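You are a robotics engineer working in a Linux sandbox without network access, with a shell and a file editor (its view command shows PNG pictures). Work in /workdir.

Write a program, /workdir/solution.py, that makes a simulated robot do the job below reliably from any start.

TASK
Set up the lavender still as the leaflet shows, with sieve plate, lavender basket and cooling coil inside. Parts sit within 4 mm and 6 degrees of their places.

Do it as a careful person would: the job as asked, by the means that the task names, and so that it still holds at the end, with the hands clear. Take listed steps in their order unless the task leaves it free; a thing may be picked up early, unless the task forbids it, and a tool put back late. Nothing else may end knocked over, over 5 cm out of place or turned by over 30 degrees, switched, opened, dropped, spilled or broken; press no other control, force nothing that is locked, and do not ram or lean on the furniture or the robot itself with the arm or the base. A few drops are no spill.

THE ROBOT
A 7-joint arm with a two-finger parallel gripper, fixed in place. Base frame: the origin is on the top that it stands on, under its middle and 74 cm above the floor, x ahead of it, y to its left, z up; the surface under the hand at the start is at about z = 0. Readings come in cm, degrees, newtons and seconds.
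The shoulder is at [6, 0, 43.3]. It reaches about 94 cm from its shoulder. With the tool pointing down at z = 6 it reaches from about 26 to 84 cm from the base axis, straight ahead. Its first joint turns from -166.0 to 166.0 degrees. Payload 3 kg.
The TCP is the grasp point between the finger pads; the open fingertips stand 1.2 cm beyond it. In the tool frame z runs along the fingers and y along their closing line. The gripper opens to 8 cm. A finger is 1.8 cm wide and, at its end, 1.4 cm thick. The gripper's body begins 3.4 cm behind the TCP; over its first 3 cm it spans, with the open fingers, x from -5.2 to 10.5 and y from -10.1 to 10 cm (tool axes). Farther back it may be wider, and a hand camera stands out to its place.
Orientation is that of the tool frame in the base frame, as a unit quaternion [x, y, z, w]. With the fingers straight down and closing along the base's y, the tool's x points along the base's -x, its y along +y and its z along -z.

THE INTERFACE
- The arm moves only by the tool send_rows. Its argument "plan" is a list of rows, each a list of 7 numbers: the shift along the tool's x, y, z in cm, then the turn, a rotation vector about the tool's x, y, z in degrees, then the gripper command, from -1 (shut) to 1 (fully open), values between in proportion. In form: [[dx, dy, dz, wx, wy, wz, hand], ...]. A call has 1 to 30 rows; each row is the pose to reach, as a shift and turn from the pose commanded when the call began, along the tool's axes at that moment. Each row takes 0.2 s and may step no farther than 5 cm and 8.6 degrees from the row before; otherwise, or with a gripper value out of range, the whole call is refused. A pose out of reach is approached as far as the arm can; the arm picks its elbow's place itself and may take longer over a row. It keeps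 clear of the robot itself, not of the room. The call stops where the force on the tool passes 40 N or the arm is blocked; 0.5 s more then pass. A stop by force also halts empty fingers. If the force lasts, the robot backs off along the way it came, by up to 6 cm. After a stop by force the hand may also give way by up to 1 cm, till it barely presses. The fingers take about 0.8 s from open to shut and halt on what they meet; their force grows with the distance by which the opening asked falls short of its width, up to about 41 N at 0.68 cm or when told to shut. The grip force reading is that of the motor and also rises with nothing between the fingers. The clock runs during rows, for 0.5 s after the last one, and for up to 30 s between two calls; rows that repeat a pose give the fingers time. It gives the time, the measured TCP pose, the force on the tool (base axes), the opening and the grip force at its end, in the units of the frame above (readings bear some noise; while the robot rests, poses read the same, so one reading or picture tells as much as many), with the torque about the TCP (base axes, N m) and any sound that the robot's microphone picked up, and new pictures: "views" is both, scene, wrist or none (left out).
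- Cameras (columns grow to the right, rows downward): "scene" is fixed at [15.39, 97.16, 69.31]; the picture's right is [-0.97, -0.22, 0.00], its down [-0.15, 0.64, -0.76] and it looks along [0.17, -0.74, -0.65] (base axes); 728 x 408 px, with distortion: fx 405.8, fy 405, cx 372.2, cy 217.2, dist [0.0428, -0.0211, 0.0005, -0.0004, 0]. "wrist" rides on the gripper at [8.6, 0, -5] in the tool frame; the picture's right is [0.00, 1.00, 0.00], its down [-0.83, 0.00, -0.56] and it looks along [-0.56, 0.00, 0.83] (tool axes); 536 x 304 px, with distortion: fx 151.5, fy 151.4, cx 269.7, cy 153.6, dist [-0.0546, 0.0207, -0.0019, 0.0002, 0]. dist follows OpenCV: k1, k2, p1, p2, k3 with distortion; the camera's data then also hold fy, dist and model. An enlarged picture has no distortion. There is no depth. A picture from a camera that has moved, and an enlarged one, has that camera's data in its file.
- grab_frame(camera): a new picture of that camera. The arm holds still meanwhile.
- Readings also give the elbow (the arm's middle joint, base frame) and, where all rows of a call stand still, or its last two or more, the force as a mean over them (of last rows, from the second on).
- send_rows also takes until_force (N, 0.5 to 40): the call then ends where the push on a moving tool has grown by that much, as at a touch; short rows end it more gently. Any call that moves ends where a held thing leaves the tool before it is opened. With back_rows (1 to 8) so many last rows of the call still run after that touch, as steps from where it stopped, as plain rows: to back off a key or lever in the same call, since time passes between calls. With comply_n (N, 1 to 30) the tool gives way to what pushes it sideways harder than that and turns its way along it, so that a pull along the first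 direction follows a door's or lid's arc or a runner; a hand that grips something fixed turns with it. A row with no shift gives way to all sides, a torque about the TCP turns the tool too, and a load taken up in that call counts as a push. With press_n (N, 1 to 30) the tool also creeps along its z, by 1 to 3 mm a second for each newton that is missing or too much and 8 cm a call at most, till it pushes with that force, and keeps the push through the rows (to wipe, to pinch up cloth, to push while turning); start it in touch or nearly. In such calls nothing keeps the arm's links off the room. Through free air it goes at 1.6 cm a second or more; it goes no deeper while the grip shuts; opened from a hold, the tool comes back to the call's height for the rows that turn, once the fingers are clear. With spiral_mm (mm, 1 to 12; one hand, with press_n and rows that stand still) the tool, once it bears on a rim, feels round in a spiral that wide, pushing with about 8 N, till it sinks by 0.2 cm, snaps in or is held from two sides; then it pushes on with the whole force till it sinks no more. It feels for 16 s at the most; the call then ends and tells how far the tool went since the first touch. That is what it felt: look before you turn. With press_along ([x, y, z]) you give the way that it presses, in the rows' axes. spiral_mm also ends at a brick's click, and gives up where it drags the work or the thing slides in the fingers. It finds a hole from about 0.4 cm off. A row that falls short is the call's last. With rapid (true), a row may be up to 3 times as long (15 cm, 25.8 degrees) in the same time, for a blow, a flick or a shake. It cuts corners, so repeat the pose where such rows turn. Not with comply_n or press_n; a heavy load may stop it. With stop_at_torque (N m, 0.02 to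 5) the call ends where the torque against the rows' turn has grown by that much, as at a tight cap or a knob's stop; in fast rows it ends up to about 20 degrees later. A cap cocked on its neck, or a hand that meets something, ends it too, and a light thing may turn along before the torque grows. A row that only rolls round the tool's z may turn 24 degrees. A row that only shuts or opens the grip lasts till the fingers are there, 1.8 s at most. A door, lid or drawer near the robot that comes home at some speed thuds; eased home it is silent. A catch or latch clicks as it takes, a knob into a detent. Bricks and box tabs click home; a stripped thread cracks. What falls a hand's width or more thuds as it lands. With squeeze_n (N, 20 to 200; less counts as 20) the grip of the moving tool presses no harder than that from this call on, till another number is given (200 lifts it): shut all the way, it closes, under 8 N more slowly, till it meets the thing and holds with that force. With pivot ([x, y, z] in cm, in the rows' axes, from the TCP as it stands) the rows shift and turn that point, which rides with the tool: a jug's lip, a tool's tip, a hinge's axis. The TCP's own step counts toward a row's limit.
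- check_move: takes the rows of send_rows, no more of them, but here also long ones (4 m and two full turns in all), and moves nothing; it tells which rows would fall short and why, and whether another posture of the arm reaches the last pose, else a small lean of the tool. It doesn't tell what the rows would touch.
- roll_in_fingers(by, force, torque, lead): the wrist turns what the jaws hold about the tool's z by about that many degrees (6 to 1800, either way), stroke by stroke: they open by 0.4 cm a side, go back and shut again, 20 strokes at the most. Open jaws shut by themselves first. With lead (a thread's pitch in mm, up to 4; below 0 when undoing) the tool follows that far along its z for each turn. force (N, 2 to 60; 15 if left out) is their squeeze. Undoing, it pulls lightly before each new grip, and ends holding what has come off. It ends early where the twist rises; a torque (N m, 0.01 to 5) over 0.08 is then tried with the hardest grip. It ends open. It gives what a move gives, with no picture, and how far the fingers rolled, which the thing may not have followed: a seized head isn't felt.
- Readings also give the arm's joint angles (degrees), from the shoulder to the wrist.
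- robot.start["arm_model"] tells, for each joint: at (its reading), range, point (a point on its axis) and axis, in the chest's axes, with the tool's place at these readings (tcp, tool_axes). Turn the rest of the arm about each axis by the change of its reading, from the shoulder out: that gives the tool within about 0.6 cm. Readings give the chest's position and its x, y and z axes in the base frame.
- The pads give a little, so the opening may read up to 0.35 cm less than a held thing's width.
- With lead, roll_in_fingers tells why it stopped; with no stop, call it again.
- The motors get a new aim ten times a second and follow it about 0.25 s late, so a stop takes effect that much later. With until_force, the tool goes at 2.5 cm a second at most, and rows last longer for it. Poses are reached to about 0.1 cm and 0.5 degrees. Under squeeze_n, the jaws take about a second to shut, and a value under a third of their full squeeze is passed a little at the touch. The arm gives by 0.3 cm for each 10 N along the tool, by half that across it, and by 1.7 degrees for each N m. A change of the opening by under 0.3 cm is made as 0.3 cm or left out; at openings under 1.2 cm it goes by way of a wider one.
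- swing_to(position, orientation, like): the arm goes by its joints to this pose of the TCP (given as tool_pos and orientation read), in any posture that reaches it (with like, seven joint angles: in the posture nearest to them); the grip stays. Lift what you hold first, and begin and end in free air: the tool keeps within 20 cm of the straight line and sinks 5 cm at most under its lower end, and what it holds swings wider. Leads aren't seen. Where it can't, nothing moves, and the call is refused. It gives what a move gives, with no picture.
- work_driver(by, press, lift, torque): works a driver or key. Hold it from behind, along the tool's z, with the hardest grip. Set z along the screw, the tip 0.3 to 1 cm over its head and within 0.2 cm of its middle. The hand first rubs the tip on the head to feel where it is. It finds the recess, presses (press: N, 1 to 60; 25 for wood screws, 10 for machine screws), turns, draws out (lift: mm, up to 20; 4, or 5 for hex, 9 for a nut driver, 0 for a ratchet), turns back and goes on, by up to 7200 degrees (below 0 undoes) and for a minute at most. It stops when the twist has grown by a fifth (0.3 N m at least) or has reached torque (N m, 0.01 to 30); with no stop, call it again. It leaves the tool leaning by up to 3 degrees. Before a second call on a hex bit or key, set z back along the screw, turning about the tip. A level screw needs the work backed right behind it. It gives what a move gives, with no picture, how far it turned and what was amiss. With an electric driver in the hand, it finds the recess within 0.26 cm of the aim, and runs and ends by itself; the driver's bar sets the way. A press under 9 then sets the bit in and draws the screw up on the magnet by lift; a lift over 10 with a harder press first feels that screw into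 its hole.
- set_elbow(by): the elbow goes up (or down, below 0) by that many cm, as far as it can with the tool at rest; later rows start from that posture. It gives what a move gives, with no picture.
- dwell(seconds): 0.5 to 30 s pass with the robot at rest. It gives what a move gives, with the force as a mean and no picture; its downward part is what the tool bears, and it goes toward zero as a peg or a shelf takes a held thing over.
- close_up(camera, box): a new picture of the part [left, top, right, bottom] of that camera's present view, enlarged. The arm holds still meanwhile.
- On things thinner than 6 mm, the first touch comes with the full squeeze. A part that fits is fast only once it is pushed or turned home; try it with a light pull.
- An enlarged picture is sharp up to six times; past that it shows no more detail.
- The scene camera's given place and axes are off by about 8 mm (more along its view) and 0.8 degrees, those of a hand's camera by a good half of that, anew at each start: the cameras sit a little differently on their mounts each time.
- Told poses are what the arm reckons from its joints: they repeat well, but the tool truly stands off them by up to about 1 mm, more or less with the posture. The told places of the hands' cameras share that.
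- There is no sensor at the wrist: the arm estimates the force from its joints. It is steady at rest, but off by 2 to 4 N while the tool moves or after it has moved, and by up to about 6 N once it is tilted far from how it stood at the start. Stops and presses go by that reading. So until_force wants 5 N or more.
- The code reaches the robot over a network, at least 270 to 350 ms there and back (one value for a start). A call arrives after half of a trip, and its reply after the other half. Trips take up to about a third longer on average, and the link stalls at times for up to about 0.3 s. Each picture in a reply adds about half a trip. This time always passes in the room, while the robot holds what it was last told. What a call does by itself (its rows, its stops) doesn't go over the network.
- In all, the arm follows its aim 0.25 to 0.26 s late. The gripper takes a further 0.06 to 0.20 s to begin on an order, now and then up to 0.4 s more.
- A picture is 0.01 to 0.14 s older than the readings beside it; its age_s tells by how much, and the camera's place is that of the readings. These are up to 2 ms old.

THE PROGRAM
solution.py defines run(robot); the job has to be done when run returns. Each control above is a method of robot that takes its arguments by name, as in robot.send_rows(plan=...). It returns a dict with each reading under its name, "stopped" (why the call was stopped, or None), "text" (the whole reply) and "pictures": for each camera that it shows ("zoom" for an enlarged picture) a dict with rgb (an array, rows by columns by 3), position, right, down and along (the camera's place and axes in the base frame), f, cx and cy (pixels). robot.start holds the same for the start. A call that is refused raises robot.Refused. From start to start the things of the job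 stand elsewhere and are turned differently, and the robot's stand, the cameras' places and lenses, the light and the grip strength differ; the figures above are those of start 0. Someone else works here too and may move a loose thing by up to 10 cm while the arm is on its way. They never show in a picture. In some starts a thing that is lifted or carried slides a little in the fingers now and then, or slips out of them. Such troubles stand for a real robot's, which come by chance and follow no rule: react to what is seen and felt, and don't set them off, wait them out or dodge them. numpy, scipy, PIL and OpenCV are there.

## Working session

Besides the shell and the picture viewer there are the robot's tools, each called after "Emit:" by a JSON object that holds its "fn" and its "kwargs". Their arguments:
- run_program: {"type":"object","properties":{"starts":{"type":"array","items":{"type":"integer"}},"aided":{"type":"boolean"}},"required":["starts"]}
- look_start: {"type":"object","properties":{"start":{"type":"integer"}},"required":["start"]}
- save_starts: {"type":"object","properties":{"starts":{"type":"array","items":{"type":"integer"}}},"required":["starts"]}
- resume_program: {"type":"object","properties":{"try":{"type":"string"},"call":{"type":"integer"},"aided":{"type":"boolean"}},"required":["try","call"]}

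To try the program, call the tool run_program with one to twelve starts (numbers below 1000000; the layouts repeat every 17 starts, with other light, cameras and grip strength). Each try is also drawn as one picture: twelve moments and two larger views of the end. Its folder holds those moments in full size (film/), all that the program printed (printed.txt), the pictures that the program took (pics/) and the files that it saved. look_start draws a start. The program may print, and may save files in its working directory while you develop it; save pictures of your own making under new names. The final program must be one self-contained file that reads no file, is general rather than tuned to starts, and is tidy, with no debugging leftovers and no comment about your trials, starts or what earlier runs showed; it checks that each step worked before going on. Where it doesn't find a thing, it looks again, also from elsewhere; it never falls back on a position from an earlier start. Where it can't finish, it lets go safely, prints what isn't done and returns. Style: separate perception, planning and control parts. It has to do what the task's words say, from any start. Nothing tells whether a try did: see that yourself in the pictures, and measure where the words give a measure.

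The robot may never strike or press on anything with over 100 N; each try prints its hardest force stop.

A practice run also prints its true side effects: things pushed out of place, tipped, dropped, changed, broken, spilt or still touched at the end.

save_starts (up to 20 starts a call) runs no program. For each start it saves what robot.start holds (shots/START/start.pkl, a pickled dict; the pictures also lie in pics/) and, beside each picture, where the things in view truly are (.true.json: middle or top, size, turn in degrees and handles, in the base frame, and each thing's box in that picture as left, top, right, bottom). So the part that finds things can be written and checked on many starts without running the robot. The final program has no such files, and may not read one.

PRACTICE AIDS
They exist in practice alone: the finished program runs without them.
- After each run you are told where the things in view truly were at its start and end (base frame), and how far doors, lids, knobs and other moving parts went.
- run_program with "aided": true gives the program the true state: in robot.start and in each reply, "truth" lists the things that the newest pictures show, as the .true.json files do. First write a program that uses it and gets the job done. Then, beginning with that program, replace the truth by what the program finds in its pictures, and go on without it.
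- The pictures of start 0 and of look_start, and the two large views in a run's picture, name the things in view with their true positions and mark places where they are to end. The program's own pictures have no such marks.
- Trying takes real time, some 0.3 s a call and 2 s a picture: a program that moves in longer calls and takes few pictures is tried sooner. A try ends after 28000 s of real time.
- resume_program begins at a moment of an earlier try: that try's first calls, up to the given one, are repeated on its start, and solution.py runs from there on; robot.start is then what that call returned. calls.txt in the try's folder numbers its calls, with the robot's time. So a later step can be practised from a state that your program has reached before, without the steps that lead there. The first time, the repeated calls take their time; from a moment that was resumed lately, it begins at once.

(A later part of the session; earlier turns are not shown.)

Emit:
{"fn": "run_program", "kwargs": {"starts": [164,165,166,168,169,173], "aided": true}}

```text
start 164: the program ran to its end; ended at 1027 s after 563 calls; force stops 1, the hardest at 40 N; side effects: none; picture: runs/034_start164/film.png
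truly, at the start (base frame, cm): still stand middle [28.4, 8.1, 6.7], turned -92.0 degrees; spirit burner middle [4.7, 27.6, 2.3], turned 138.0 degrees; large ring middle [28.2, 36.2, 0.5], turned -80.0 degrees; boiler middle [38.8, 54.9, 3.9], turned -134.0 degrees; sieve plate middle [11.6, 40.2, 1.2], turned -142.0 degrees; short column middle [25.6, 56.0, 3.8], turned -75.0 degrees; lavender basket middle [12.0, 58.2, 3.6], turned -35.0 degrees; onion dome middle [44.7, 25.9, 3.5], turned 87.0 degrees; funnel middle [42.0, -5.3, 1.8], turned 109.0 degrees; small ring middle [24.3, -18.0, 0.5], turned -91.0 degrees; tall cooler middle [10.6, -28.7, 5.0], turned 121.0 degrees; cooling coil middle [53.2, -1.3, 2.3], turned -166.0 degrees; swan neck middle [45.7, -26.8, 5.7], turned -108.0 degrees; thermometer middle [12.5, -39.1, 1.4], turned -48.0 degrees; leaflet middle [60.8, 43.4, 13.3], turned -88.0 degrees
truly, at the end (base frame, cm): still stand middle [28.5, 8.1, 6.7], turned -92.0 degrees; spirit burner middle [28.7, 15.1, 4.5], turned 46.0 degrees; large ring middle [29.3, 15.1, 8.5], turned -92.0 degrees; boiler middle [28.6, 15.0, 12.0], turned 55.0 degrees; short column middle [28.7, 15.1, 18.6], turned -107.0 degrees; onion dome middle [28.6, 15.0, 24.8], turned 84.0 degrees; blue flask middle [28.2, -0.9, 4.8], turned -173.0 degrees; funnel middle [28.2, -0.9, 7.8], turned -123.0 degrees; small ring middle [28.8, -0.9, 12.5], turned -92.0 degrees; tall cooler middle [28.2, -0.9, 17.1], turned 178.0 degrees; cooling coil middle [28.2, -0.9, 17.5], turned 24.0 degrees; swan neck middle [28.4, 7.0, 28.2], turned -91.0 degrees; thermometer middle [28.6, 15.0, 33.1], turned -92.0 degrees
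lavender basket: it has left the fingers
cooling coil: it has left the fingers
cooling coil: it is not clearly seen in its seat
The still is set up.

start 165: the program ran to its end; ended at 999 s after 582 calls; force stops 0; side effects: none; picture: runs/034_start165/film.png
truly, at the start (base frame, cm): still stand middle [27.6, 25.3, 6.7], turned -91.0 degrees; spirit burner middle [12.7, 40.3, 2.3], turned 157.0 degrees; large ring middle [19.0, 53.2, 0.5], turned -106.0 degrees; boiler middle [41.0, 53.2, 3.9], turned -46.0 degrees; sieve plate middle [43.4, 41.1, 1.2], turned 173.0 degrees; short column middle [41.3, 65.6, 3.8], turned 93.0 degrees; lavender basket middle [14.0, 68.8, 3.6], turned -129.0 degrees; onion dome middle [30.6, 69.8, 3.5], turned 155.0 degrees; blue flask middle [24.4, -23.1, 2.6], turned 45.0 degrees; funnel middle [43.9, 18.7, 1.8], turned 5.0 degrees; small ring middle [23.9, 0.2, 0.5], turned -73.0 degrees; tall cooler middle [40.0, -23.9, 5.0], turned 49.0 degrees; cooling coil middle [49.4, -0.3, 2.3], turned 4.0 degrees; swan neck middle [42.0, -7.0, 5.7], turned -90.0 degrees; thermometer middle [54.8, 22.3, 1.4], turned 128.0 degrees; oil phial middle [64.5, 11.0, 4.0], turned -70.0 degrees
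truly, at the end (base frame, cm): still stand middle [27.6, 25.3, 6.7], turned -91.0 degrees; large ring middle [27.4, 31.8, 8.5], turned 149.0 degrees; boiler middle [27.8, 32.4, 12.0], turned -48.0 degrees; short column middle [27.8, 32.4, 18.6], turned 82.0 degrees; onion dome middle [27.8, 32.4, 24.8], turned 146.0 degrees; blue flask middle [27.4, 16.3, 4.8], turned -6.0 degrees; small ring middle [28.1, 16.4, 12.5], turned -91.0 degrees; tall cooler middle [27.5, 16.4, 17.1], turned 158.0 degrees; cooling coil middle [27.5, 16.4, 17.5], turned -114.0 degrees; swan neck middle [27.6, 24.4, 28.2], turned -91.0 degrees; thermometer middle [27.8, 32.4, 33.1], turned -91.0 degrees
cooling coil: it had to be pushed to where the hand has room
cooling coil: the hand's way is blocked
cooling coil: it had to be put down tilted, and may have settled otherwise
cooling coil: it is not clearly seen in its seat
The still is set up.

start 166: the program ran to its end; ended at 1096 s after 585 calls; force stops 0; side effects: none; picture: runs/034_start166/film.png
truly, at the start (base frame, cm): still stand middle [26.6, -12.6, 6.7], turned -136.0 degrees; spirit burner middle [28.4, 25.3, 2.3], turned -10.0 degrees; large ring middle [43.9, 6.3, 0.5], turned -131.0 degrees; boiler middle [56.9, -3.3, 3.9], turned -156.0 degrees; sieve plate middle [49.2, 16.5, 1.2], turned -140.0 degrees; short column middle [70.2, 7.3, 3.8], turned 56.0 degrees; lavender basket middle [32.7, 16.6, 3.6], turned -20.0 degrees; onion dome middle [54.9, 25.9, 3.5], turned -108.0 degrees; funnel middle [25.0, -45.2, 1.8], turned 84.0 degrees; small ring middle [6.0, -30.7, 0.5], turned -135.0 degrees; cooling coil middle [40.2, -32.0, 2.3], turned -26.0 degrees; swan neck middle [14.2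, -45.3, 5.7], turned -135.0 degrees; thermometer middle [-5.2, -31.8, 1.4], turned 151.0 degrees; leaflet middle [75.6, -11.1, 13.3], turned -137.0 degrees; oil phial middle [52.7, -41.4, 4.0], turned -129.0 degrees
truly, at the end (base frame, cm): still stand middle [26.6, -12.6, 6.7], turned -136.0 degrees; spirit burner middle [31.6, -7.7, 4.5], turned -106.0 degrees; large ring middle [32.1, -8.2, 8.5], turned -136.0 degrees; boiler middle [31.7, -7.7, 12.0], turned -112.0 degrees; short column middle [31.7, -7.7, 18.6], turned -170.0 degrees; onion dome middle [31.6, -7.6, 24.8], turned -165.0 degrees; blue flask middle [20.1, -18.9, 4.8], turned 28.0 degrees; funnel middle [20.1, -18.9, 7.8], turned 89.0 degrees; small ring middle [20.6, -19.4, 12.5], turned -136.0 degrees; tall cooler middle [20.2, -18.9, 17.1], turned -109.0 degrees; cooling coil middle [20.2, -18.9, 17.5], turned 175.0 degrees; swan neck middle [25.9, -13.2, 28.2], turned -135.0 degrees; thermometer middle [31.6, -7.6, 33.1], turned -135.0 degrees
short column: it has left the fingers
cooling coil: it is not clearly seen in its seat
The still is set up.

start 168: the program ran to its end; ended at 871 s after 494 calls; force stops 1, the hardest at 68 N; side effects: none; picture: runs/034_start168/film.png
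truly, at the start (base frame, cm): still stand middle [27.9, 11.4, 6.7], turned -90.0 degrees; spirit burner middle [39.0, 40.4, 2.3], turned 75.0 degrees; large ring middle [26.8, 41.3, 0.5], turned -90.0 degrees; boiler middle [50.5, 7.7, 3.9], turned -30.0 degrees; sieve plate middle [13.4, 29.2, 1.2], turned -38.0 degrees; short column middle [33.2, 64.4, 3.8], turned -39.0 degrees; lavender basket middle [41.1, 50.0, 3.6], turned 31.0 degrees; onion dome middle [15.5, 56.4, 3.5], turned 104.0 degrees; blue flask middle [39.2, -38.2, 2.6], turned 61.0 degrees; funnel middle [35.0, -22.0, 2.4], turned -90.0 degrees; small ring middle [23.4, -17.9, 0.5], turned -80.0 degrees; tall cooler middle [19.7, -29.4, 5.0], turned -109.0 degrees; cooling coil middle [50.5, -19.6, 2.3], turned -176.0 degrees; swan neck middle [42.0, -22.0, 5.7], turned -90.0 degrees; thermometer middle [52.4, -4.8, 1.4], turned -146.0 degrees; oil phial middle [64.5, -4.0, 4.0], turned -70.0 degrees
truly, at the end (base frame, cm): still stand middle [27.8, 11.4, 6.7], turned -90.0 degrees; large ring middle [27.5, 17.8, 8.5], turned 150.0 degrees; boiler middle [27.9, 18.3, 12.0], turned 20.0 degrees; short column middle [27.9, 18.3, 18.6], turned -58.0 degrees; onion dome middle [27.9, 18.3, 24.8], turned 65.0 degrees; blue flask middle [27.9, 2.3, 4.8], turned 172.0 degrees; small ring middle [28.6, 2.3, 12.5], turned -90.0 degrees; tall cooler middle [28.0, 2.3, 17.1], turned -29.0 degrees; cooling coil middle [28.0, 2.3, 17.5], turned -109.0 degrees; swan neck middle [27.9, 10.4, 28.2], turned -90.0 degrees; thermometer middle [27.9, 18.4, 33.1], turned -90.0 degrees
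cooling coil: it is not clearly seen in its seat
The still is set up.

start 169: the program ran to its end; ended at 1035 s after 573 calls; force stops 0; side effects: none; picture: runs/034_start169/film.png
truly, at the start (base frame, cm): still stand middle [28.6, -15.1, 6.7], turned 52.0 degrees; spirit burner middle [22.8, 8.0, 2.3], turned -116.0 degrees; large ring middle [44.0, 10.6, 0.5], turned -160.0 degrees; boiler middle [57.3, -2.6, 3.9], turned -127.0 degrees; sieve plate middle [25.7, 20.5, 1.2], turned 137.0 degrees; short column middle [70.1, 8.0, 3.8], turned -22.0 degrees; lavender basket middle [43.5, 34.2, 3.6], turned 44.0 degrees; onion dome middle [59.2, 24.1, 3.5], turned 53.0 degrees; blue flask middle [-10.1, -44.5, 2.6], turned 151.0 degrees; funnel middle [-1.0, -52.6, 1.8], turned -119.0 degrees; small ring middle [1.0, -24.2, 0.5], turned -152.0 degrees; tall cooler middle [-6.9, -32.4, 5.0], turned -108.0 degrees; cooling coil middle [15.1, -34.8, 7.0], turned -135.0 degrees; swan neck middle [15.2, -44.7, 5.7], turned -135.0 degrees; thermometer middle [27.3, -41.6, 1.4], turned 163.0 degrees; leaflet middle [75.6, -10.6, 13.3], turned -137.0 degrees
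truly, at the end (base frame, cm): still stand middle [28.6, -15.1, 6.7], turned 52.0 degrees; spirit burner middle [24.1, -20.6, 4.5], turned 125.0 degrees; large ring middle [23.7, -20.2, 8.5], turned 52.0 degrees; boiler middle [24.2, -20.6, 12.0], turned -116.0 degrees; short column middle [24.1, -20.6, 18.6], turned -80.0 degrees; onion dome middle [24.1, -20.6, 24.8], turned -15.0 degrees; blue flask middle [34.1, -8.0, 4.8], turned 76.0 degrees; funnel middle [34.1, -8.0, 7.8], turned -116.0 degrees; small ring middle [34.7, -7.8, 12.5], turned -68.0 degrees; tall cooler middle [34.0, -8.1, 17.1], turned -16.0 degrees; cooling coil middle [34.0, -8.1, 17.5], turned -89.0 degrees; swan neck middle [29.0, -14.3, 28.2], turned 52.0 degrees; thermometer middle [24.1, -20.6, 33.1], turned 55.0 degrees
blue flask: it has left the fingers
The still is set up.

start 173: the program ran to its end; ended at 975 s after 536 calls; force stops 1, the hardest at 41 N; side effects: none; picture: runs/034_start173/film.png
truly, at the start (base frame, cm): still stand middle [28.3, 15.7, 6.7], turned -74.0 degrees; spirit burner middle [6.7, 29.9, 2.3], turned -72.0 degrees; large ring middle [21.3, 48.8, 0.5], turned 120.0 degrees; boiler middle [39.0, 42.6, 3.9], turned -109.0 degrees; sieve plate middle [37.6, 55.5, 1.2], turned -162.0 degrees; short column middle [19.5, 61.9, 3.8], turned 73.0 degrees; lavender basket middle [34.3, 67.8, 3.6], turned 2.0 degrees; onion dome middle [0.6, 46.2, 3.5], turned -17.0 degrees; funnel middle [49.2, 7.9, 1.8], turned -97.0 degrees; small ring middle [27.6, -12.5, 0.5], turned -99.0 degrees; cooling coil middle [52.1, -8.4, 2.4], turned 119.0 degrees; swan neck middle [46.4, -16.3, 5.7], turned -77.0 degrees; thermometer middle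 [55.0, 3.6, 1.4], turned -10.0 degrees
truly, at the end (base frame, cm): still stand middle [28.3, 15.7, 6.7], turned -74.0 degrees; large ring middle [26.2, 21.8, 8.5], turned 166.0 degrees; boiler middle [26.3, 22.5, 12.0], turned 98.0 degrees; short column middle [26.3, 22.5, 18.6], turned 39.0 degrees; onion dome middle [26.3, 22.5, 24.8], turned -62.0 degrees; blue flask middle [30.9, 7.0, 4.8], turned -139.0 degrees; small ring middle [31.5, 7.2, 12.5], turned -74.0 degrees; tall cooler middle [30.9, 7.1, 17.1], turned -121.0 degrees; cooling coil middle [30.9, 7.1, 17.5], turned -67.0 degrees; swan neck middle [28.6, 14.9, 28.2], turned -73.0 degrees; thermometer middle [26.3, 22.5, 33.1], turned -74.0 degrees
cooling coil: it had to be pushed to where the hand has room
cooling coil: it is not clearly seen in its seat
The still is set up.
```

```bash
cd /workdir && ls && wc -l src/*.py && cat build.sh && cat dev/head.py && grep -n -i stop runs/034_start168/log.txt | head -30
```

```text
__pycache__
build.sh
dev
mont.py
pics
runs
shots
solution.py
src
start0
tab.py
v
   101 src/a_math.py
   108 src/b_kin.py
   207 src/c_shapes.py
   243 src/d_things.py
   225 src/e_fit.py
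   383 src/f_find.py
   236 src/g_scene.py
   454 src/h_plan.py
   152 src/i_arm.py
   114 src/j_scout.py
   328 src/k_job.py
  2551 total
#!/bin/bash
# build.sh [extra dev file]  -> solution.py
cd /workdir; { cat dev/head.py; for f in src/*.py $1; do cat $f; echo; echo; done; } | python3 -c "
import sys,re; s=sys.stdin.read(); s=re.sub(r'\n{4,}','\n\n\n',s).rstrip('\n')+'\n'; open('solution.py','w').write(s)"
python3 -m py_compile solution.py && wc -l solution.py
import contextlib
import functools
import heapq
import itertools
import math
from collections import namedtuple

import cv2
import numpy as np
from scipy.spatial import ConvexHull, cKDTree
from scipy.spatial.transform import Rotation

35:  66  171s   stop send_rows stopped in row 11: the force on the tool passed its limit at [2.0, -1.9, -3.0] [28.0, 18.35, 4.29]
50:  93  215s   stop send_rows stopped in row 17: touch;  [0.1, -1.4, -3.3] [30.31, 22.25, 9.47]
64: 123  267s   stop send_rows stopped in row 12: touch;  [1.6, -0.1, -3.4] [27.84, 18.36, 15.43]
78: 153  322s   stop send_rows stopped in row 18: touch;  [0.7, 1.5, -1.3] [27.96, 18.33, 16.62]
94: 186  408s   stop send_rows stopped in row 15: touch;  [0.6, 0.3, -1.5] [27.96, 18.36, 21.6]
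110: 217  458s   stop send_rows stopped in row 11: touch;  [2.0, 0.5, -0.1] [27.98, 18.35, 23.69]
124: 245  502s   stop send_rows stopped in row 15: touch;  [1.3, 0.1, 1.2] [27.99, 18.32, 27.99]
139: 280  566s   stop send_rows stopped in row 13: touch;  [1.2, -1.0, -0.9] [27.92, 2.05, 6.78]
155: 315  633s   stop send_rows stopped in row 17: touch;  [0.6, -1.4, -0.3] [27.98, 2.09, 9.25]
169: 345  694s   stop send_rows stopped in row 17: touch;  [0.3, 0.7, 1.0] [29.58, 5.18, 13.68]
188: 376  813s   stop send_rows stopped in row 12: touch;  [0.5, -0.2, -3.5] [27.85, 2.39, 21.48]
205: 414  886s   stop send_rows stopped in row 11: touch;  [-0.7, 1.1, -0.4] [28.35, 2.16, 24.35]
228: 452  957s   stop send_rows stopped in row 16: touch;  [0.6, 1.4, -0.3] [27.89, 11.23, 30.7]
242: 479 1006s   stop send_rows stopped in row 17: touch;  [1.3, 0.1, -0.6] [27.9, 18.35, 33.92]
```

```bash
cd /workdir
cp -r src dev/src_ctx12; cat src/k_job.py; cat src/i_arm.py
```

```text
# ======================================================================
# Control: the job
# ======================================================================

class Assembler:
    """Takes the parts one by one to their seats."""

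    SQUEEZE = 45.0
    MOST_STEPS = 20

    def __init__(self, robot):
        self.scout = Scout(robot)
        self.arm, self.eyes, self.scene = self.scout.arm, self.scout.eyes, self.scout.scene
        self.grasp = self.intended = None  # how the part sits in the fingers, and how it was meant to
        self.aim = None  # the tool pose that the hand is making for
        self.origin = None  # the visit at which the held part was taken, and the tool's pose then
        self.parked = []
        self.way_out = []  # tool poses that lead back to free air

    def assemble(self):
        self.scout.survey()
        for _ in range(2 * len(PARTS)):
            if not self.scene.unseated():
                self.scout.inspect()
            if not self.scene.unseated():
                return
            part = self.scene.unseated()[0]
            try:
                self.install(part)
            except Trouble:
                self.let_go(part)
                raise

    def install(self, part):
        """Seat a part; after a mishap, look what has become of it and try anew, unless an earlier part needs seeing to."""
        lost, fallen, missed = part.pose is None, False, []
        self.scout.failed.clear()
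        for _ in range(self.MOST_STEPS):
            try:
                self.back_out()
                if lost and not self.scout.find(part):
                    break
                if fallen:
                    self.scout.inspect()
                lost = fallen = False
                if part not in self.scene.unseated()[:1]:
                    return
                self.step(part)
            except Trouble as trouble:
                print(f"{part.name}: {trouble}")
                lost = lost or isinstance(trouble, Lost)
                if isinstance(trouble, Slipped):
                    self.note_fall(part)
                    fallen = True
                elif self.aim is not None:
                    if isinstance(trouble, Blocked) or any(close(self.aim, aim, 1, 12) for aim in missed):
                        self.scout.failed.append(self.aim)
                    missed.append(self.aim)
                self.aim = None
        raise Trouble(f"the {part.name} " + ("is not to be seen" if part.pose is None else "could not be seated"))

    def step(self, part):
        """Do what comes next for a part: set it down, take it, or make room for the hand."""
        if self.grasp is not None:
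            self.place(part)
        elif plan := self.approach(part):
            self.pick(part, plan)
        else:
            self.nudge(part)

    def note_fall(self, part):
        """Expect a part that has left the fingers right below them."""
        part.pose, self.grasp = self.arm.tool @ inverse(self.grasp.tool), None
        seat = part.kind.spun(self.scene.seat_of(part), part.pose)
        drop = corners_of(part)[:, 2].min() - ground_under(part.middle, self.scene.things())
        part.pose = seat if math.dist(part.pose[:2, 3], seat[:2, 3]) < 2.5 else moved(part.pose, -UP * drop)

    def back_out(self):
        while self.way_out:
            if not close(self.arm.tool, self.way_out[0], 0.15, 1.0):
                self.arm.slide(self.way_out[0], touch=20.0)
            self.way_out.pop(0)

    def creep(self, target):
        """Slide to a tool pose, and stop at a touch."""
        if not close(self.arm.tool, target, 0.06, 0.5):
            reachable = close(self.arm.tool, target, 1.0, 3.0) or self.arm.can_slide(target)
            if not (reachable and self.arm.slide(target, touch=9.0)):
                raise Blocked("the hand's way is blocked")

    # ---- picking ----

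    def plan(self, part):
        """A plan that takes the part to its seat, or else to a place where it can be gripped better; or None."""
        planner, kind, depth = self.scout.planner(part), part.kind, self.scene.depth_of(part)
        goals = [Goal(self.scene.seat_of(part), kind.depth)]
        direct = planner.transfer(kind, part.pose, depth, goals)
        if direct is None and self.parked.count(part) > 1 and self.scout.failed:
            self.scout.failed.clear()
            return self.plan(part)
        if direct and (part in self.parked or not planner.regrasp_pays(kind, direct, goals)):
            return direct
        return planner.transfer(kind, part.pose, depth, self.parking(planner, part)) or direct

    def parking(self, planner, part):
        holes = [hole for hole in self.scene.holes_for(part.kind) if gap(hole, part.pose)[0] > 2]
        return planner.parking(part.kind, holes, part.pose, self.parked.count(part))

    def approach(self, part):
        """Bring the hand over the part, planning anew as long as things there are found to have moved."""
        for _ in range(4):
            plan, near = self.plan(part), self.scene.loose_near(part, 25.0)
            if plan is None:
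                return None
            before = {thing: thing.pose for thing in [part, *near]}
            self.aim = plan.pick.pose @ plan.grasp.tool
            self.arm.open(min(self.arm.asked, plan.pick.opening))
            self.scout.travel(plan.pick.joints)
            self.arm.open(plan.pick.opening)
            wide = self.eyes.tile()
            self.scene.refresh([wide], near)
            if self.scene.refit([self.eyes.on(corners_of(part), 2.0)], part) < PLAUSIBLE:
                if not self.scene.follow([wide], part):
                    raise Lost("it is not where it was")
            elif all(thing.kind.alike(thing.pose, pose, 0.7, 6) for thing, pose in before.items()):
                return plan
        raise Trouble("things keep moving")

    def nudge(self, part):
        """Make sure that a part which cannot be taken lies as it seems to; if so, push it to a roomier place."""
        arm, seemed = self.arm, part.pose
        if not self.scout.verify(part, seemed):
            raise Lost("it is not where it was")
        if part.seated or not part.kind.alike(seemed, part.pose, 0.7, 6):
            return
        push = self.scout.planner(part).nudge(part.kind, part.pose)
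        if push is None:
            self.scout.failed.clear()
            raise Trouble("there is no way to get at it")
        self.aim, seen = push.tool, part.pose
        self.scout.travel(push.joints)
        self.scene.refresh([self.eyes.tile()], [part, *self.scene.loose_near(part, 25.0)])
        if not part.kind.alike(seen, part.pose, 0.7, 6):
            raise Trouble("it has moved")
        arm.open(0.0)
        self.way_out = [moved(push.tool, push.above)]
        self.creep(push.tool)
        arm.slide(moved(push.tool, push.way), 2.0, 9.0)
        part.pose = between(part.pose, push.outcome, gap(arm.tool, push.tool)[0] / np.linalg.norm(push.way))
        self.way_out = [moved(arm.tool, offset - unit(push.way)) for offset in (0, push.above)]
        raise Lost("it had to be pushed to where the hand has room")

    def pick(self, part, plan):
        grasp, visit, route = plan.grasp, plan.pick, plan.pick.route

        def spot(offset):
            return moved(part.kind.spun(part.pose, visit.pose) @ grasp.tool, offset)

        self.way_out = [spot(route.empty)]
        self.creep(spot(route.mouth))
        seen, views = part.pose, [self.eyes.on(corners_of(part))]
        if self.scene.search(views, part).share_in_view(part.kind, seen) > 0.5:
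            if self.scene.refit(views, part) < FAINT or not part.kind.alike(seen, part.pose, 0.7, 6):
                raise Trouble("it is not under the hand")
        self.way_out = [spot(route.mouth), spot(route.empty)]
        self.creep(spot(route.mouth))
        self.creep(spot(0))
        self.intended = grasp
        self.draw_out(grasp, visit, spot(0))

    def draw_out(self, grasp, visit, tool):
        """Grip the part between the fingers, and take it from this tool pose to free air."""
        if not self.arm.grip(grasp.width, self.SQUEEZE):
            self.arm.open(visit.opening)
            raise Lost("the fingers did not get hold of it")
        self.grasp, self.origin = grasp, (visit, tool)
        self.way_out = [moved(tool, visit.route.mouth), moved(tool, visit.route.loaded)]
        self.back_out()

    # ---- placing ----

    def observe(self, part, supports=(), expected=0.4):
        """Measure how the part sits in the fingers, and where the things are that it is to stand on.

        Tells whether the first of those things is seen."""
        scene, tool = self.scene, self.arm.tool
        part.pose = tool @ inverse(self.grasp.tool)
        mouths = [corners[corners[:, 2] > corners[:, 2].max() - 3] for corners in map(corners_of, supports)
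                  if np.ptp(corners[:, :2], axis=0).max() < 20]
        if supports:
            mouths.append(apply(scene.seat_of(part), part.kind.body.corners))
        views = [self.eyes.on(np.concatenate([corners_of(part), *mouths]))]
        find = scene.search(views, part).in_hand(part.kind, part.pose, expected)
        if find.score < min(expected, PLAUSIBLE):
            find = unless_beaten(find, scene.hunt([self.eyes.tile()], part).swung(part.kind, part.pose), 1.4)
        part.pose = find.pose
        self.grasp = self.grasp._replace(tool=inverse(part.pose) @ tool)
        return all([scene.touch_up(views, thing) for thing in supports][:1])

    def place(self, part):
        """Set the held part in its seat; where the grasp is not fit for that, put it down to take it anew."""
        regripped = abs(self.arm.opening - self.grasp.width) > 0.45
        if regripped:
            self.grasp = self.grasp._replace(width=self.arm.opening + 0.1)
        self.observe(part, expected=1.0 if regripped else 0.4)
        goals = [Goal(self.scene.seat_of(part), part.kind.depth)]
        visit = self.scout.planner(part).placing(part.kind, goals, self.grasp_for_planning())
        if visit is None:
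            self.park(part)
            if lean_of(part.pose) > 8:
                raise Lost("it had to be put down tilted, and may have settled otherwise")
            return
        self.insert(part, visit, self.scene.supports(part))
        self.leave(part, visit)
        if not self.scene.sits([self.eyes.on(corners_of(part), 2.0)], part):
            raise Lost("it is not clearly seen in its seat")

    def park(self, part):
        planner = self.scout.planner(part)
        visit = planner.placing(part.kind, self.parking(planner, part), self.grasp_for_planning())
        if visit is None:
            self.put_back(part)
            raise Lost("there was no place to put it but where it came from")
        self.insert(part, visit, [])
        self.leave(part, visit)
        self.parked.append(part)

    def put_back(self, part):
        """Set the part down where it was taken; that grip is not to be tried again."""
        arm, (visit, tool) = self.arm, self.origin
        if not close(arm.tool, moved(tool, visit.route.loaded), 3, 10):
            self.scout.travel(visit.joints, part, load_of(part.kind, self.grasp))
        for offset in (visit.route.loaded, visit.route.mouth, -UP):
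            if not arm.slide(moved(tool, offset), touch=8.0):
                break
        part.pose = arm.tool @ inverse(self.grasp.tool)
        self.scout.failed.append(tool)
        self.leave(part, visit)

    def grasp_for_planning(self):
        """The grasp as it was meant, unless it has come out otherwise by more than the plans allow for."""
        same = self.grasp.width == self.intended.width and close(self.grasp.tool, self.intended.tool, 0.35, 4)
        return self.intended if same else self.grasp

    def insert(self, part, visit, supports):
        """Carry the part to its goal, line it up at the mouth and lower it."""
        arm, scene, route = self.arm, self.scene, visit.route

        def spot(offset):
            goal = scene.seat_of(part) if supports else visit.pose
            return moved(part.kind.spun(goal, visit.pose) @ self.grasp.tool, offset)

        self.aim = visit.pose @ self.grasp_for_planning().tool
        self.scout.travel(visit.joints, part, load_of(part.kind, self.grasp))
        planned = spot(0)
        if not self.observe(part, supports):
            scene.refresh([self.eyes.tile()], [scene.stand])
        if not close(planned, spot(0), 0.8, 6):
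            raise Trouble("it has moved in the fingers, or its seat has")
        self.way_out = [spot(route.loaded)]
        self.creep(spot(route.loaded))
        self.creep(spot(route.mouth))
        self.way_out = [spot(route.mouth), spot(route.loaded)]
        for height in [visit.depth + 0.7] + [1.2] * (visit.depth > 3):
            for _ in range(3):
                self.creep(spot(UP * height))
                self.observe(part, supports, 0.0)
                if close(arm.tool, spot(UP * height), 0.12, 1.5):
                    break
        self.lower(part, spot, visit.depth)

    def lower(self, part, spot, depth):
        """Lower the part till it bears on something; if that is the rim of its seat, feel for the way in."""

        def shortfall():
            self.observe(part, expected=0.0)
            return self.arm.tool[2, 3] - spot(0)[2, 3]

        if self.arm.slide(spot(-UP * (1.2 if depth else 2.5)), 0.8, 8.0):
            raise Blocked("nothing is felt under it")
        short, leeway = shortfall(), min(depth / 2, 0.7) or 0.7
        if short > leeway and depth:
            self.arm.feel_in(14.0)
            short = shortfall()
        if short > leeway or depth and short < -0.6:
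            raise Trouble(f"it stopped {abs(short):.1f} cm from its place")

    def leave(self, part, visit):
        """Let go and draw back. A part that comes along with the fingers is taken down and gripped anew."""
        arm, route, grasp, down = self.arm, visit.route, self.grasp, self.arm.tool
        self.grasp, self.way_out = None, [moved(down, route.mouth), moved(down, route.empty)]
        arm.release(visit.opening, grasp.width)
        arm.slide(self.way_out[0], touch=20.0)
        along = arm.tool @ inverse(grasp.tool)
        search = self.scene.search([self.eyes.on(apply(along, part.kind.body.corners), 3.0)], part)
        stayed, came = (search.fitted(part.kind, pose, SLID, arm.tool).score for pose in (part.pose, along))
        if came > max(PLAUSIBLE, 2 * stayed):
            arm.slide(down, touch=8.0)
            self.draw_out(grasp, visit, down)
            raise Trouble("it came along with the fingers")
        self.back_out()

    # ---- ending ----

    def let_go(self, part):
        """Put down what is held, and take the hand away."""
        with contextlib.suppress(Trouble):
            self.back_out()
            if self.grasp is not None:
                self.scout.failed.clear()
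                self.park(part)
        with contextlib.suppress(Trouble):
            if self.arm.held_width is not None:
                self.way_out.insert(0, self.arm.tool)
                self.arm.slide(moved(self.arm.tool, -UP * self.arm.tool[2, 3]), touch=8.0)
                self.arm.open(min(self.arm.opening + 1.2, FULL_OPENING))
            self.back_out()
            self.arm.slide(moved(self.arm.tool, UP * 6.0))


def run(robot):
    assembler = Assembler(robot)
    try:
        assembler.assemble()
    except (Trouble, robot.Refused) as trouble:
        print(f"Stopped: {trouble}.")
    undone = [part.name for part in assembler.scene.unseated()]
    print(f"Not in place: {', '.join(undone)}." if undone else "The still is set up.")
# ======================================================================
# Control: the arm and the gripper
# ======================================================================

class Trouble(Exception):
    """A step did not go as planned."""


class Blocked(Trouble):
    """The hand cannot get where it was to go."""


class Lost(Trouble):
    """The part is not where it was thought to be."""


class Slipped(Lost):
    """The held part has left the fingers."""


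class Arm:
    """Moves the robot and keeps its latest readings."""

    ROW_TIME, MOST_ROWS = 0.2, 30
    SHUT = 0.12  # at a smaller opening there is nothing between the fingers
    HOP = np.array([45, 40, 45, 45, 60, 45, 100])

    def __init__(self, robot):
        self.robot, self.kinematics = robot, Kinematics(robot.start)
        self.asked, self.held_width = FULL_OPENING, None
        self.read(robot.start)

    def read(self, reply):
        self.tool = frame(reply["tool_pos"], Rotation.from_quat(reply["orientation"]).as_matrix())
        self.joints, self.opening = np.array(reply["joint angles"], float), float(reply["gripper_width"])
        self.force = np.array(reply["force"], float)
        if self.held_width is not None and (self.opening < self.held_width - min(0.6 * self.held_width, 1.2)
                                            or "left the tool" in str(reply["stopped"])):
            self.catch()
        return reply["stopped"]

    def catch(self):
        """After a slip, shut the fingers to learn whether they still hold some of the part."""
        self.held_width = None
        self.read(self.robot.send_rows(plan=self.rows_to(self.tool, 8), views="none"))
        if self.opening < self.SHUT:
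            raise Slipped("it has left the fingers")
        self.held_width = self.opening
        raise Trouble("it has slid in the fingers")

    def rows_to(self, target, count):
        """Rows that lead straight from the measured pose to the target."""
        steps = [between(np.eye(4), inverse(self.tool) @ target, (k + 1) / count) for k in range(count)]
        return [[*map(float, T[:3, 3]), *map(float, vector_of(T[:3, :3])), self.asked / 4 - 1] for T in steps]

    def slide(self, target, speed=2.5, touch=12.0):
        """Move in a straight line, in cm a second, till the push grows by `touch`. Tells whether the way was free."""
        while True:
            distance, angle = gap(self.tool, target)
            count = max(1, math.ceil(max(distance / speed, angle / (5 * speed)) / self.ROW_TIME))
            guard = {} if touch is None else {"until_force": touch}
            if self.read(self.robot.send_rows(plan=self.rows_to(target, count)[:self.MOST_ROWS], views="none", **guard)):
                return False
            left, askew = gap(self.tool, target)
            if count <= self.MOST_ROWS:
                return left < 0.6 and askew < 2.5
            if left + askew / 5 > distance + angle / 5 - speed:
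                return False

    def can_slide(self, target):
        """Ask the robot whether it would get there in a straight line."""
        return "every row is in reach" in self.robot.check_move(plan=self.rows_to(target, 1))["text"]

    def feel_in(self, force):
        """Bear down on a rim and feel round for the way in."""
        self.read(self.robot.send_rows(plan=self.rows_to(self.tool, 5), press_n=force, spiral_mm=4,
                                       press_along=(-self.tool[2, :3]).tolist(), views="none"))

    def swing(self, joints, halvings=2):
        """Go straight in the joints, in hops that the robot takes as they are."""
        hops = math.ceil(np.max(np.abs(joints - self.joints) / self.HOP) - 1e-6)
        for posture in np.linspace(self.joints, joints, max(hops, 1) + 1)[1:]:
            self.hop(posture, halvings)

    def hop(self, joints, halvings):
        tool = self.kinematics.tool(joints)
        try:
            reply = self.robot.swing_to(position=tool[:3, 3].tolist(), like=joints.tolist(),
                                        orientation=Rotation.from_matrix(tool[:3, :3]).as_quat().tolist())
        except self.robot.Refused as refusal:
            if not halvings:
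                raise Blocked(f"a swing was refused: {refusal}") from None
            self.hop((self.joints + joints) / 2, halvings - 1)
            self.hop(joints, halvings - 1)
            return
        stopped = self.read(reply)
        if stopped:
            raise Blocked(f"a swing was stopped: {stopped}")

    def fingers(self, opening, **options):
        self.asked = float(opening)
        self.read(self.robot.send_rows(plan=self.rows_to(self.tool, 1), views="none", **options))

    def open(self, opening):
        self.held_width = None
        if abs(opening - self.asked) > 0.05:
            self.fingers(opening)

    def release(self, opening, width):
        """Let go of something of this width. Fingers that end at another opening may press on a rim from within: ease them."""
        self.open(opening)
        if abs(self.opening - opening) > 0.15:
            self.fingers(max(min(opening, self.opening - 0.32), width + 0.25))

    def grip(self, width, squeeze):
        """Shut the fingers; tells whether they hold something of about this width."""
        self.fingers(0.0, squeeze_n=squeeze)
        if abs(self.opening - width) < 0.45:
            self.held_width = self.opening
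        return self.held_width is not None


class Eyes:
    """Takes enlarged pictures with the hand camera."""

    SHARPNESS = 22.0  # pixels to a centimetre

    def __init__(self, robot, arm, optics):
        self.robot, self.arm, self.optics = robot, arm, optics
        picture = robot.start["pictures"]["wrist"]
        self.lens = inverse(arm.tool) @ View(picture, optics, arm.tool, arm.opening).told
        self.matrix = np.array([[picture["f"], 0, picture["cx"]], [0, picture["fy"], picture["cy"]], [0, 0, 1.0]])
        self.distortion, self.size = np.array(picture["dist"], float), np.array(picture["rgb"].shape[1::-1])

    def tile(self, middle=(0.5, 0.5), zoom=1.0):
        """The piece of the picture round `middle`, which is given in shares of its width and height."""
        corner = np.clip(np.subtract(middle, 0.5 / zoom), 0, 1 - 1 / zoom)
        box = (np.array([corner, corner + 1 / zoom]) * self.size).round().astype(int).ravel().tolist()
        picture = self.robot.close_up(camera="wrist", box=box)["pictures"]["zoom"]
        return View(picture, self.optics, self.arm.tool, self.arm.opening)

    def on(self, points, margin=1.0):
        """A view that takes in the points with a margin."""
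        seen = apply(inverse(self.arm.tool @ self.lens @ self.optics.mount), points)
        seen[:, 2] = np.maximum(seen[:, 2], np.maximum(np.abs(seen[:, 0]) / 2, np.abs(seen[:, 1]) / 1.2))
        pixels = cv2.projectPoints(seen, np.zeros(3), np.zeros(3), self.matrix, self.distortion)[0][:, 0]
        scale = self.matrix[0, 0] / np.linalg.norm(seen.mean(axis=0))
        low, high = pixels.min(axis=0) - margin * scale, pixels.max(axis=0) + margin * scale
        low, high = np.clip([low, high], 0, self.size)
        nearest = self.matrix[0, 0] / np.linalg.norm(seen, axis=1).min()
        zoom = min(self.SHARPNESS / max(scale, nearest / 1.25), *(self.size / np.maximum(high - low, 1)))
        return self.tile((low + high) / 2 / self.size, np.clip(zoom, 1, 6))
```

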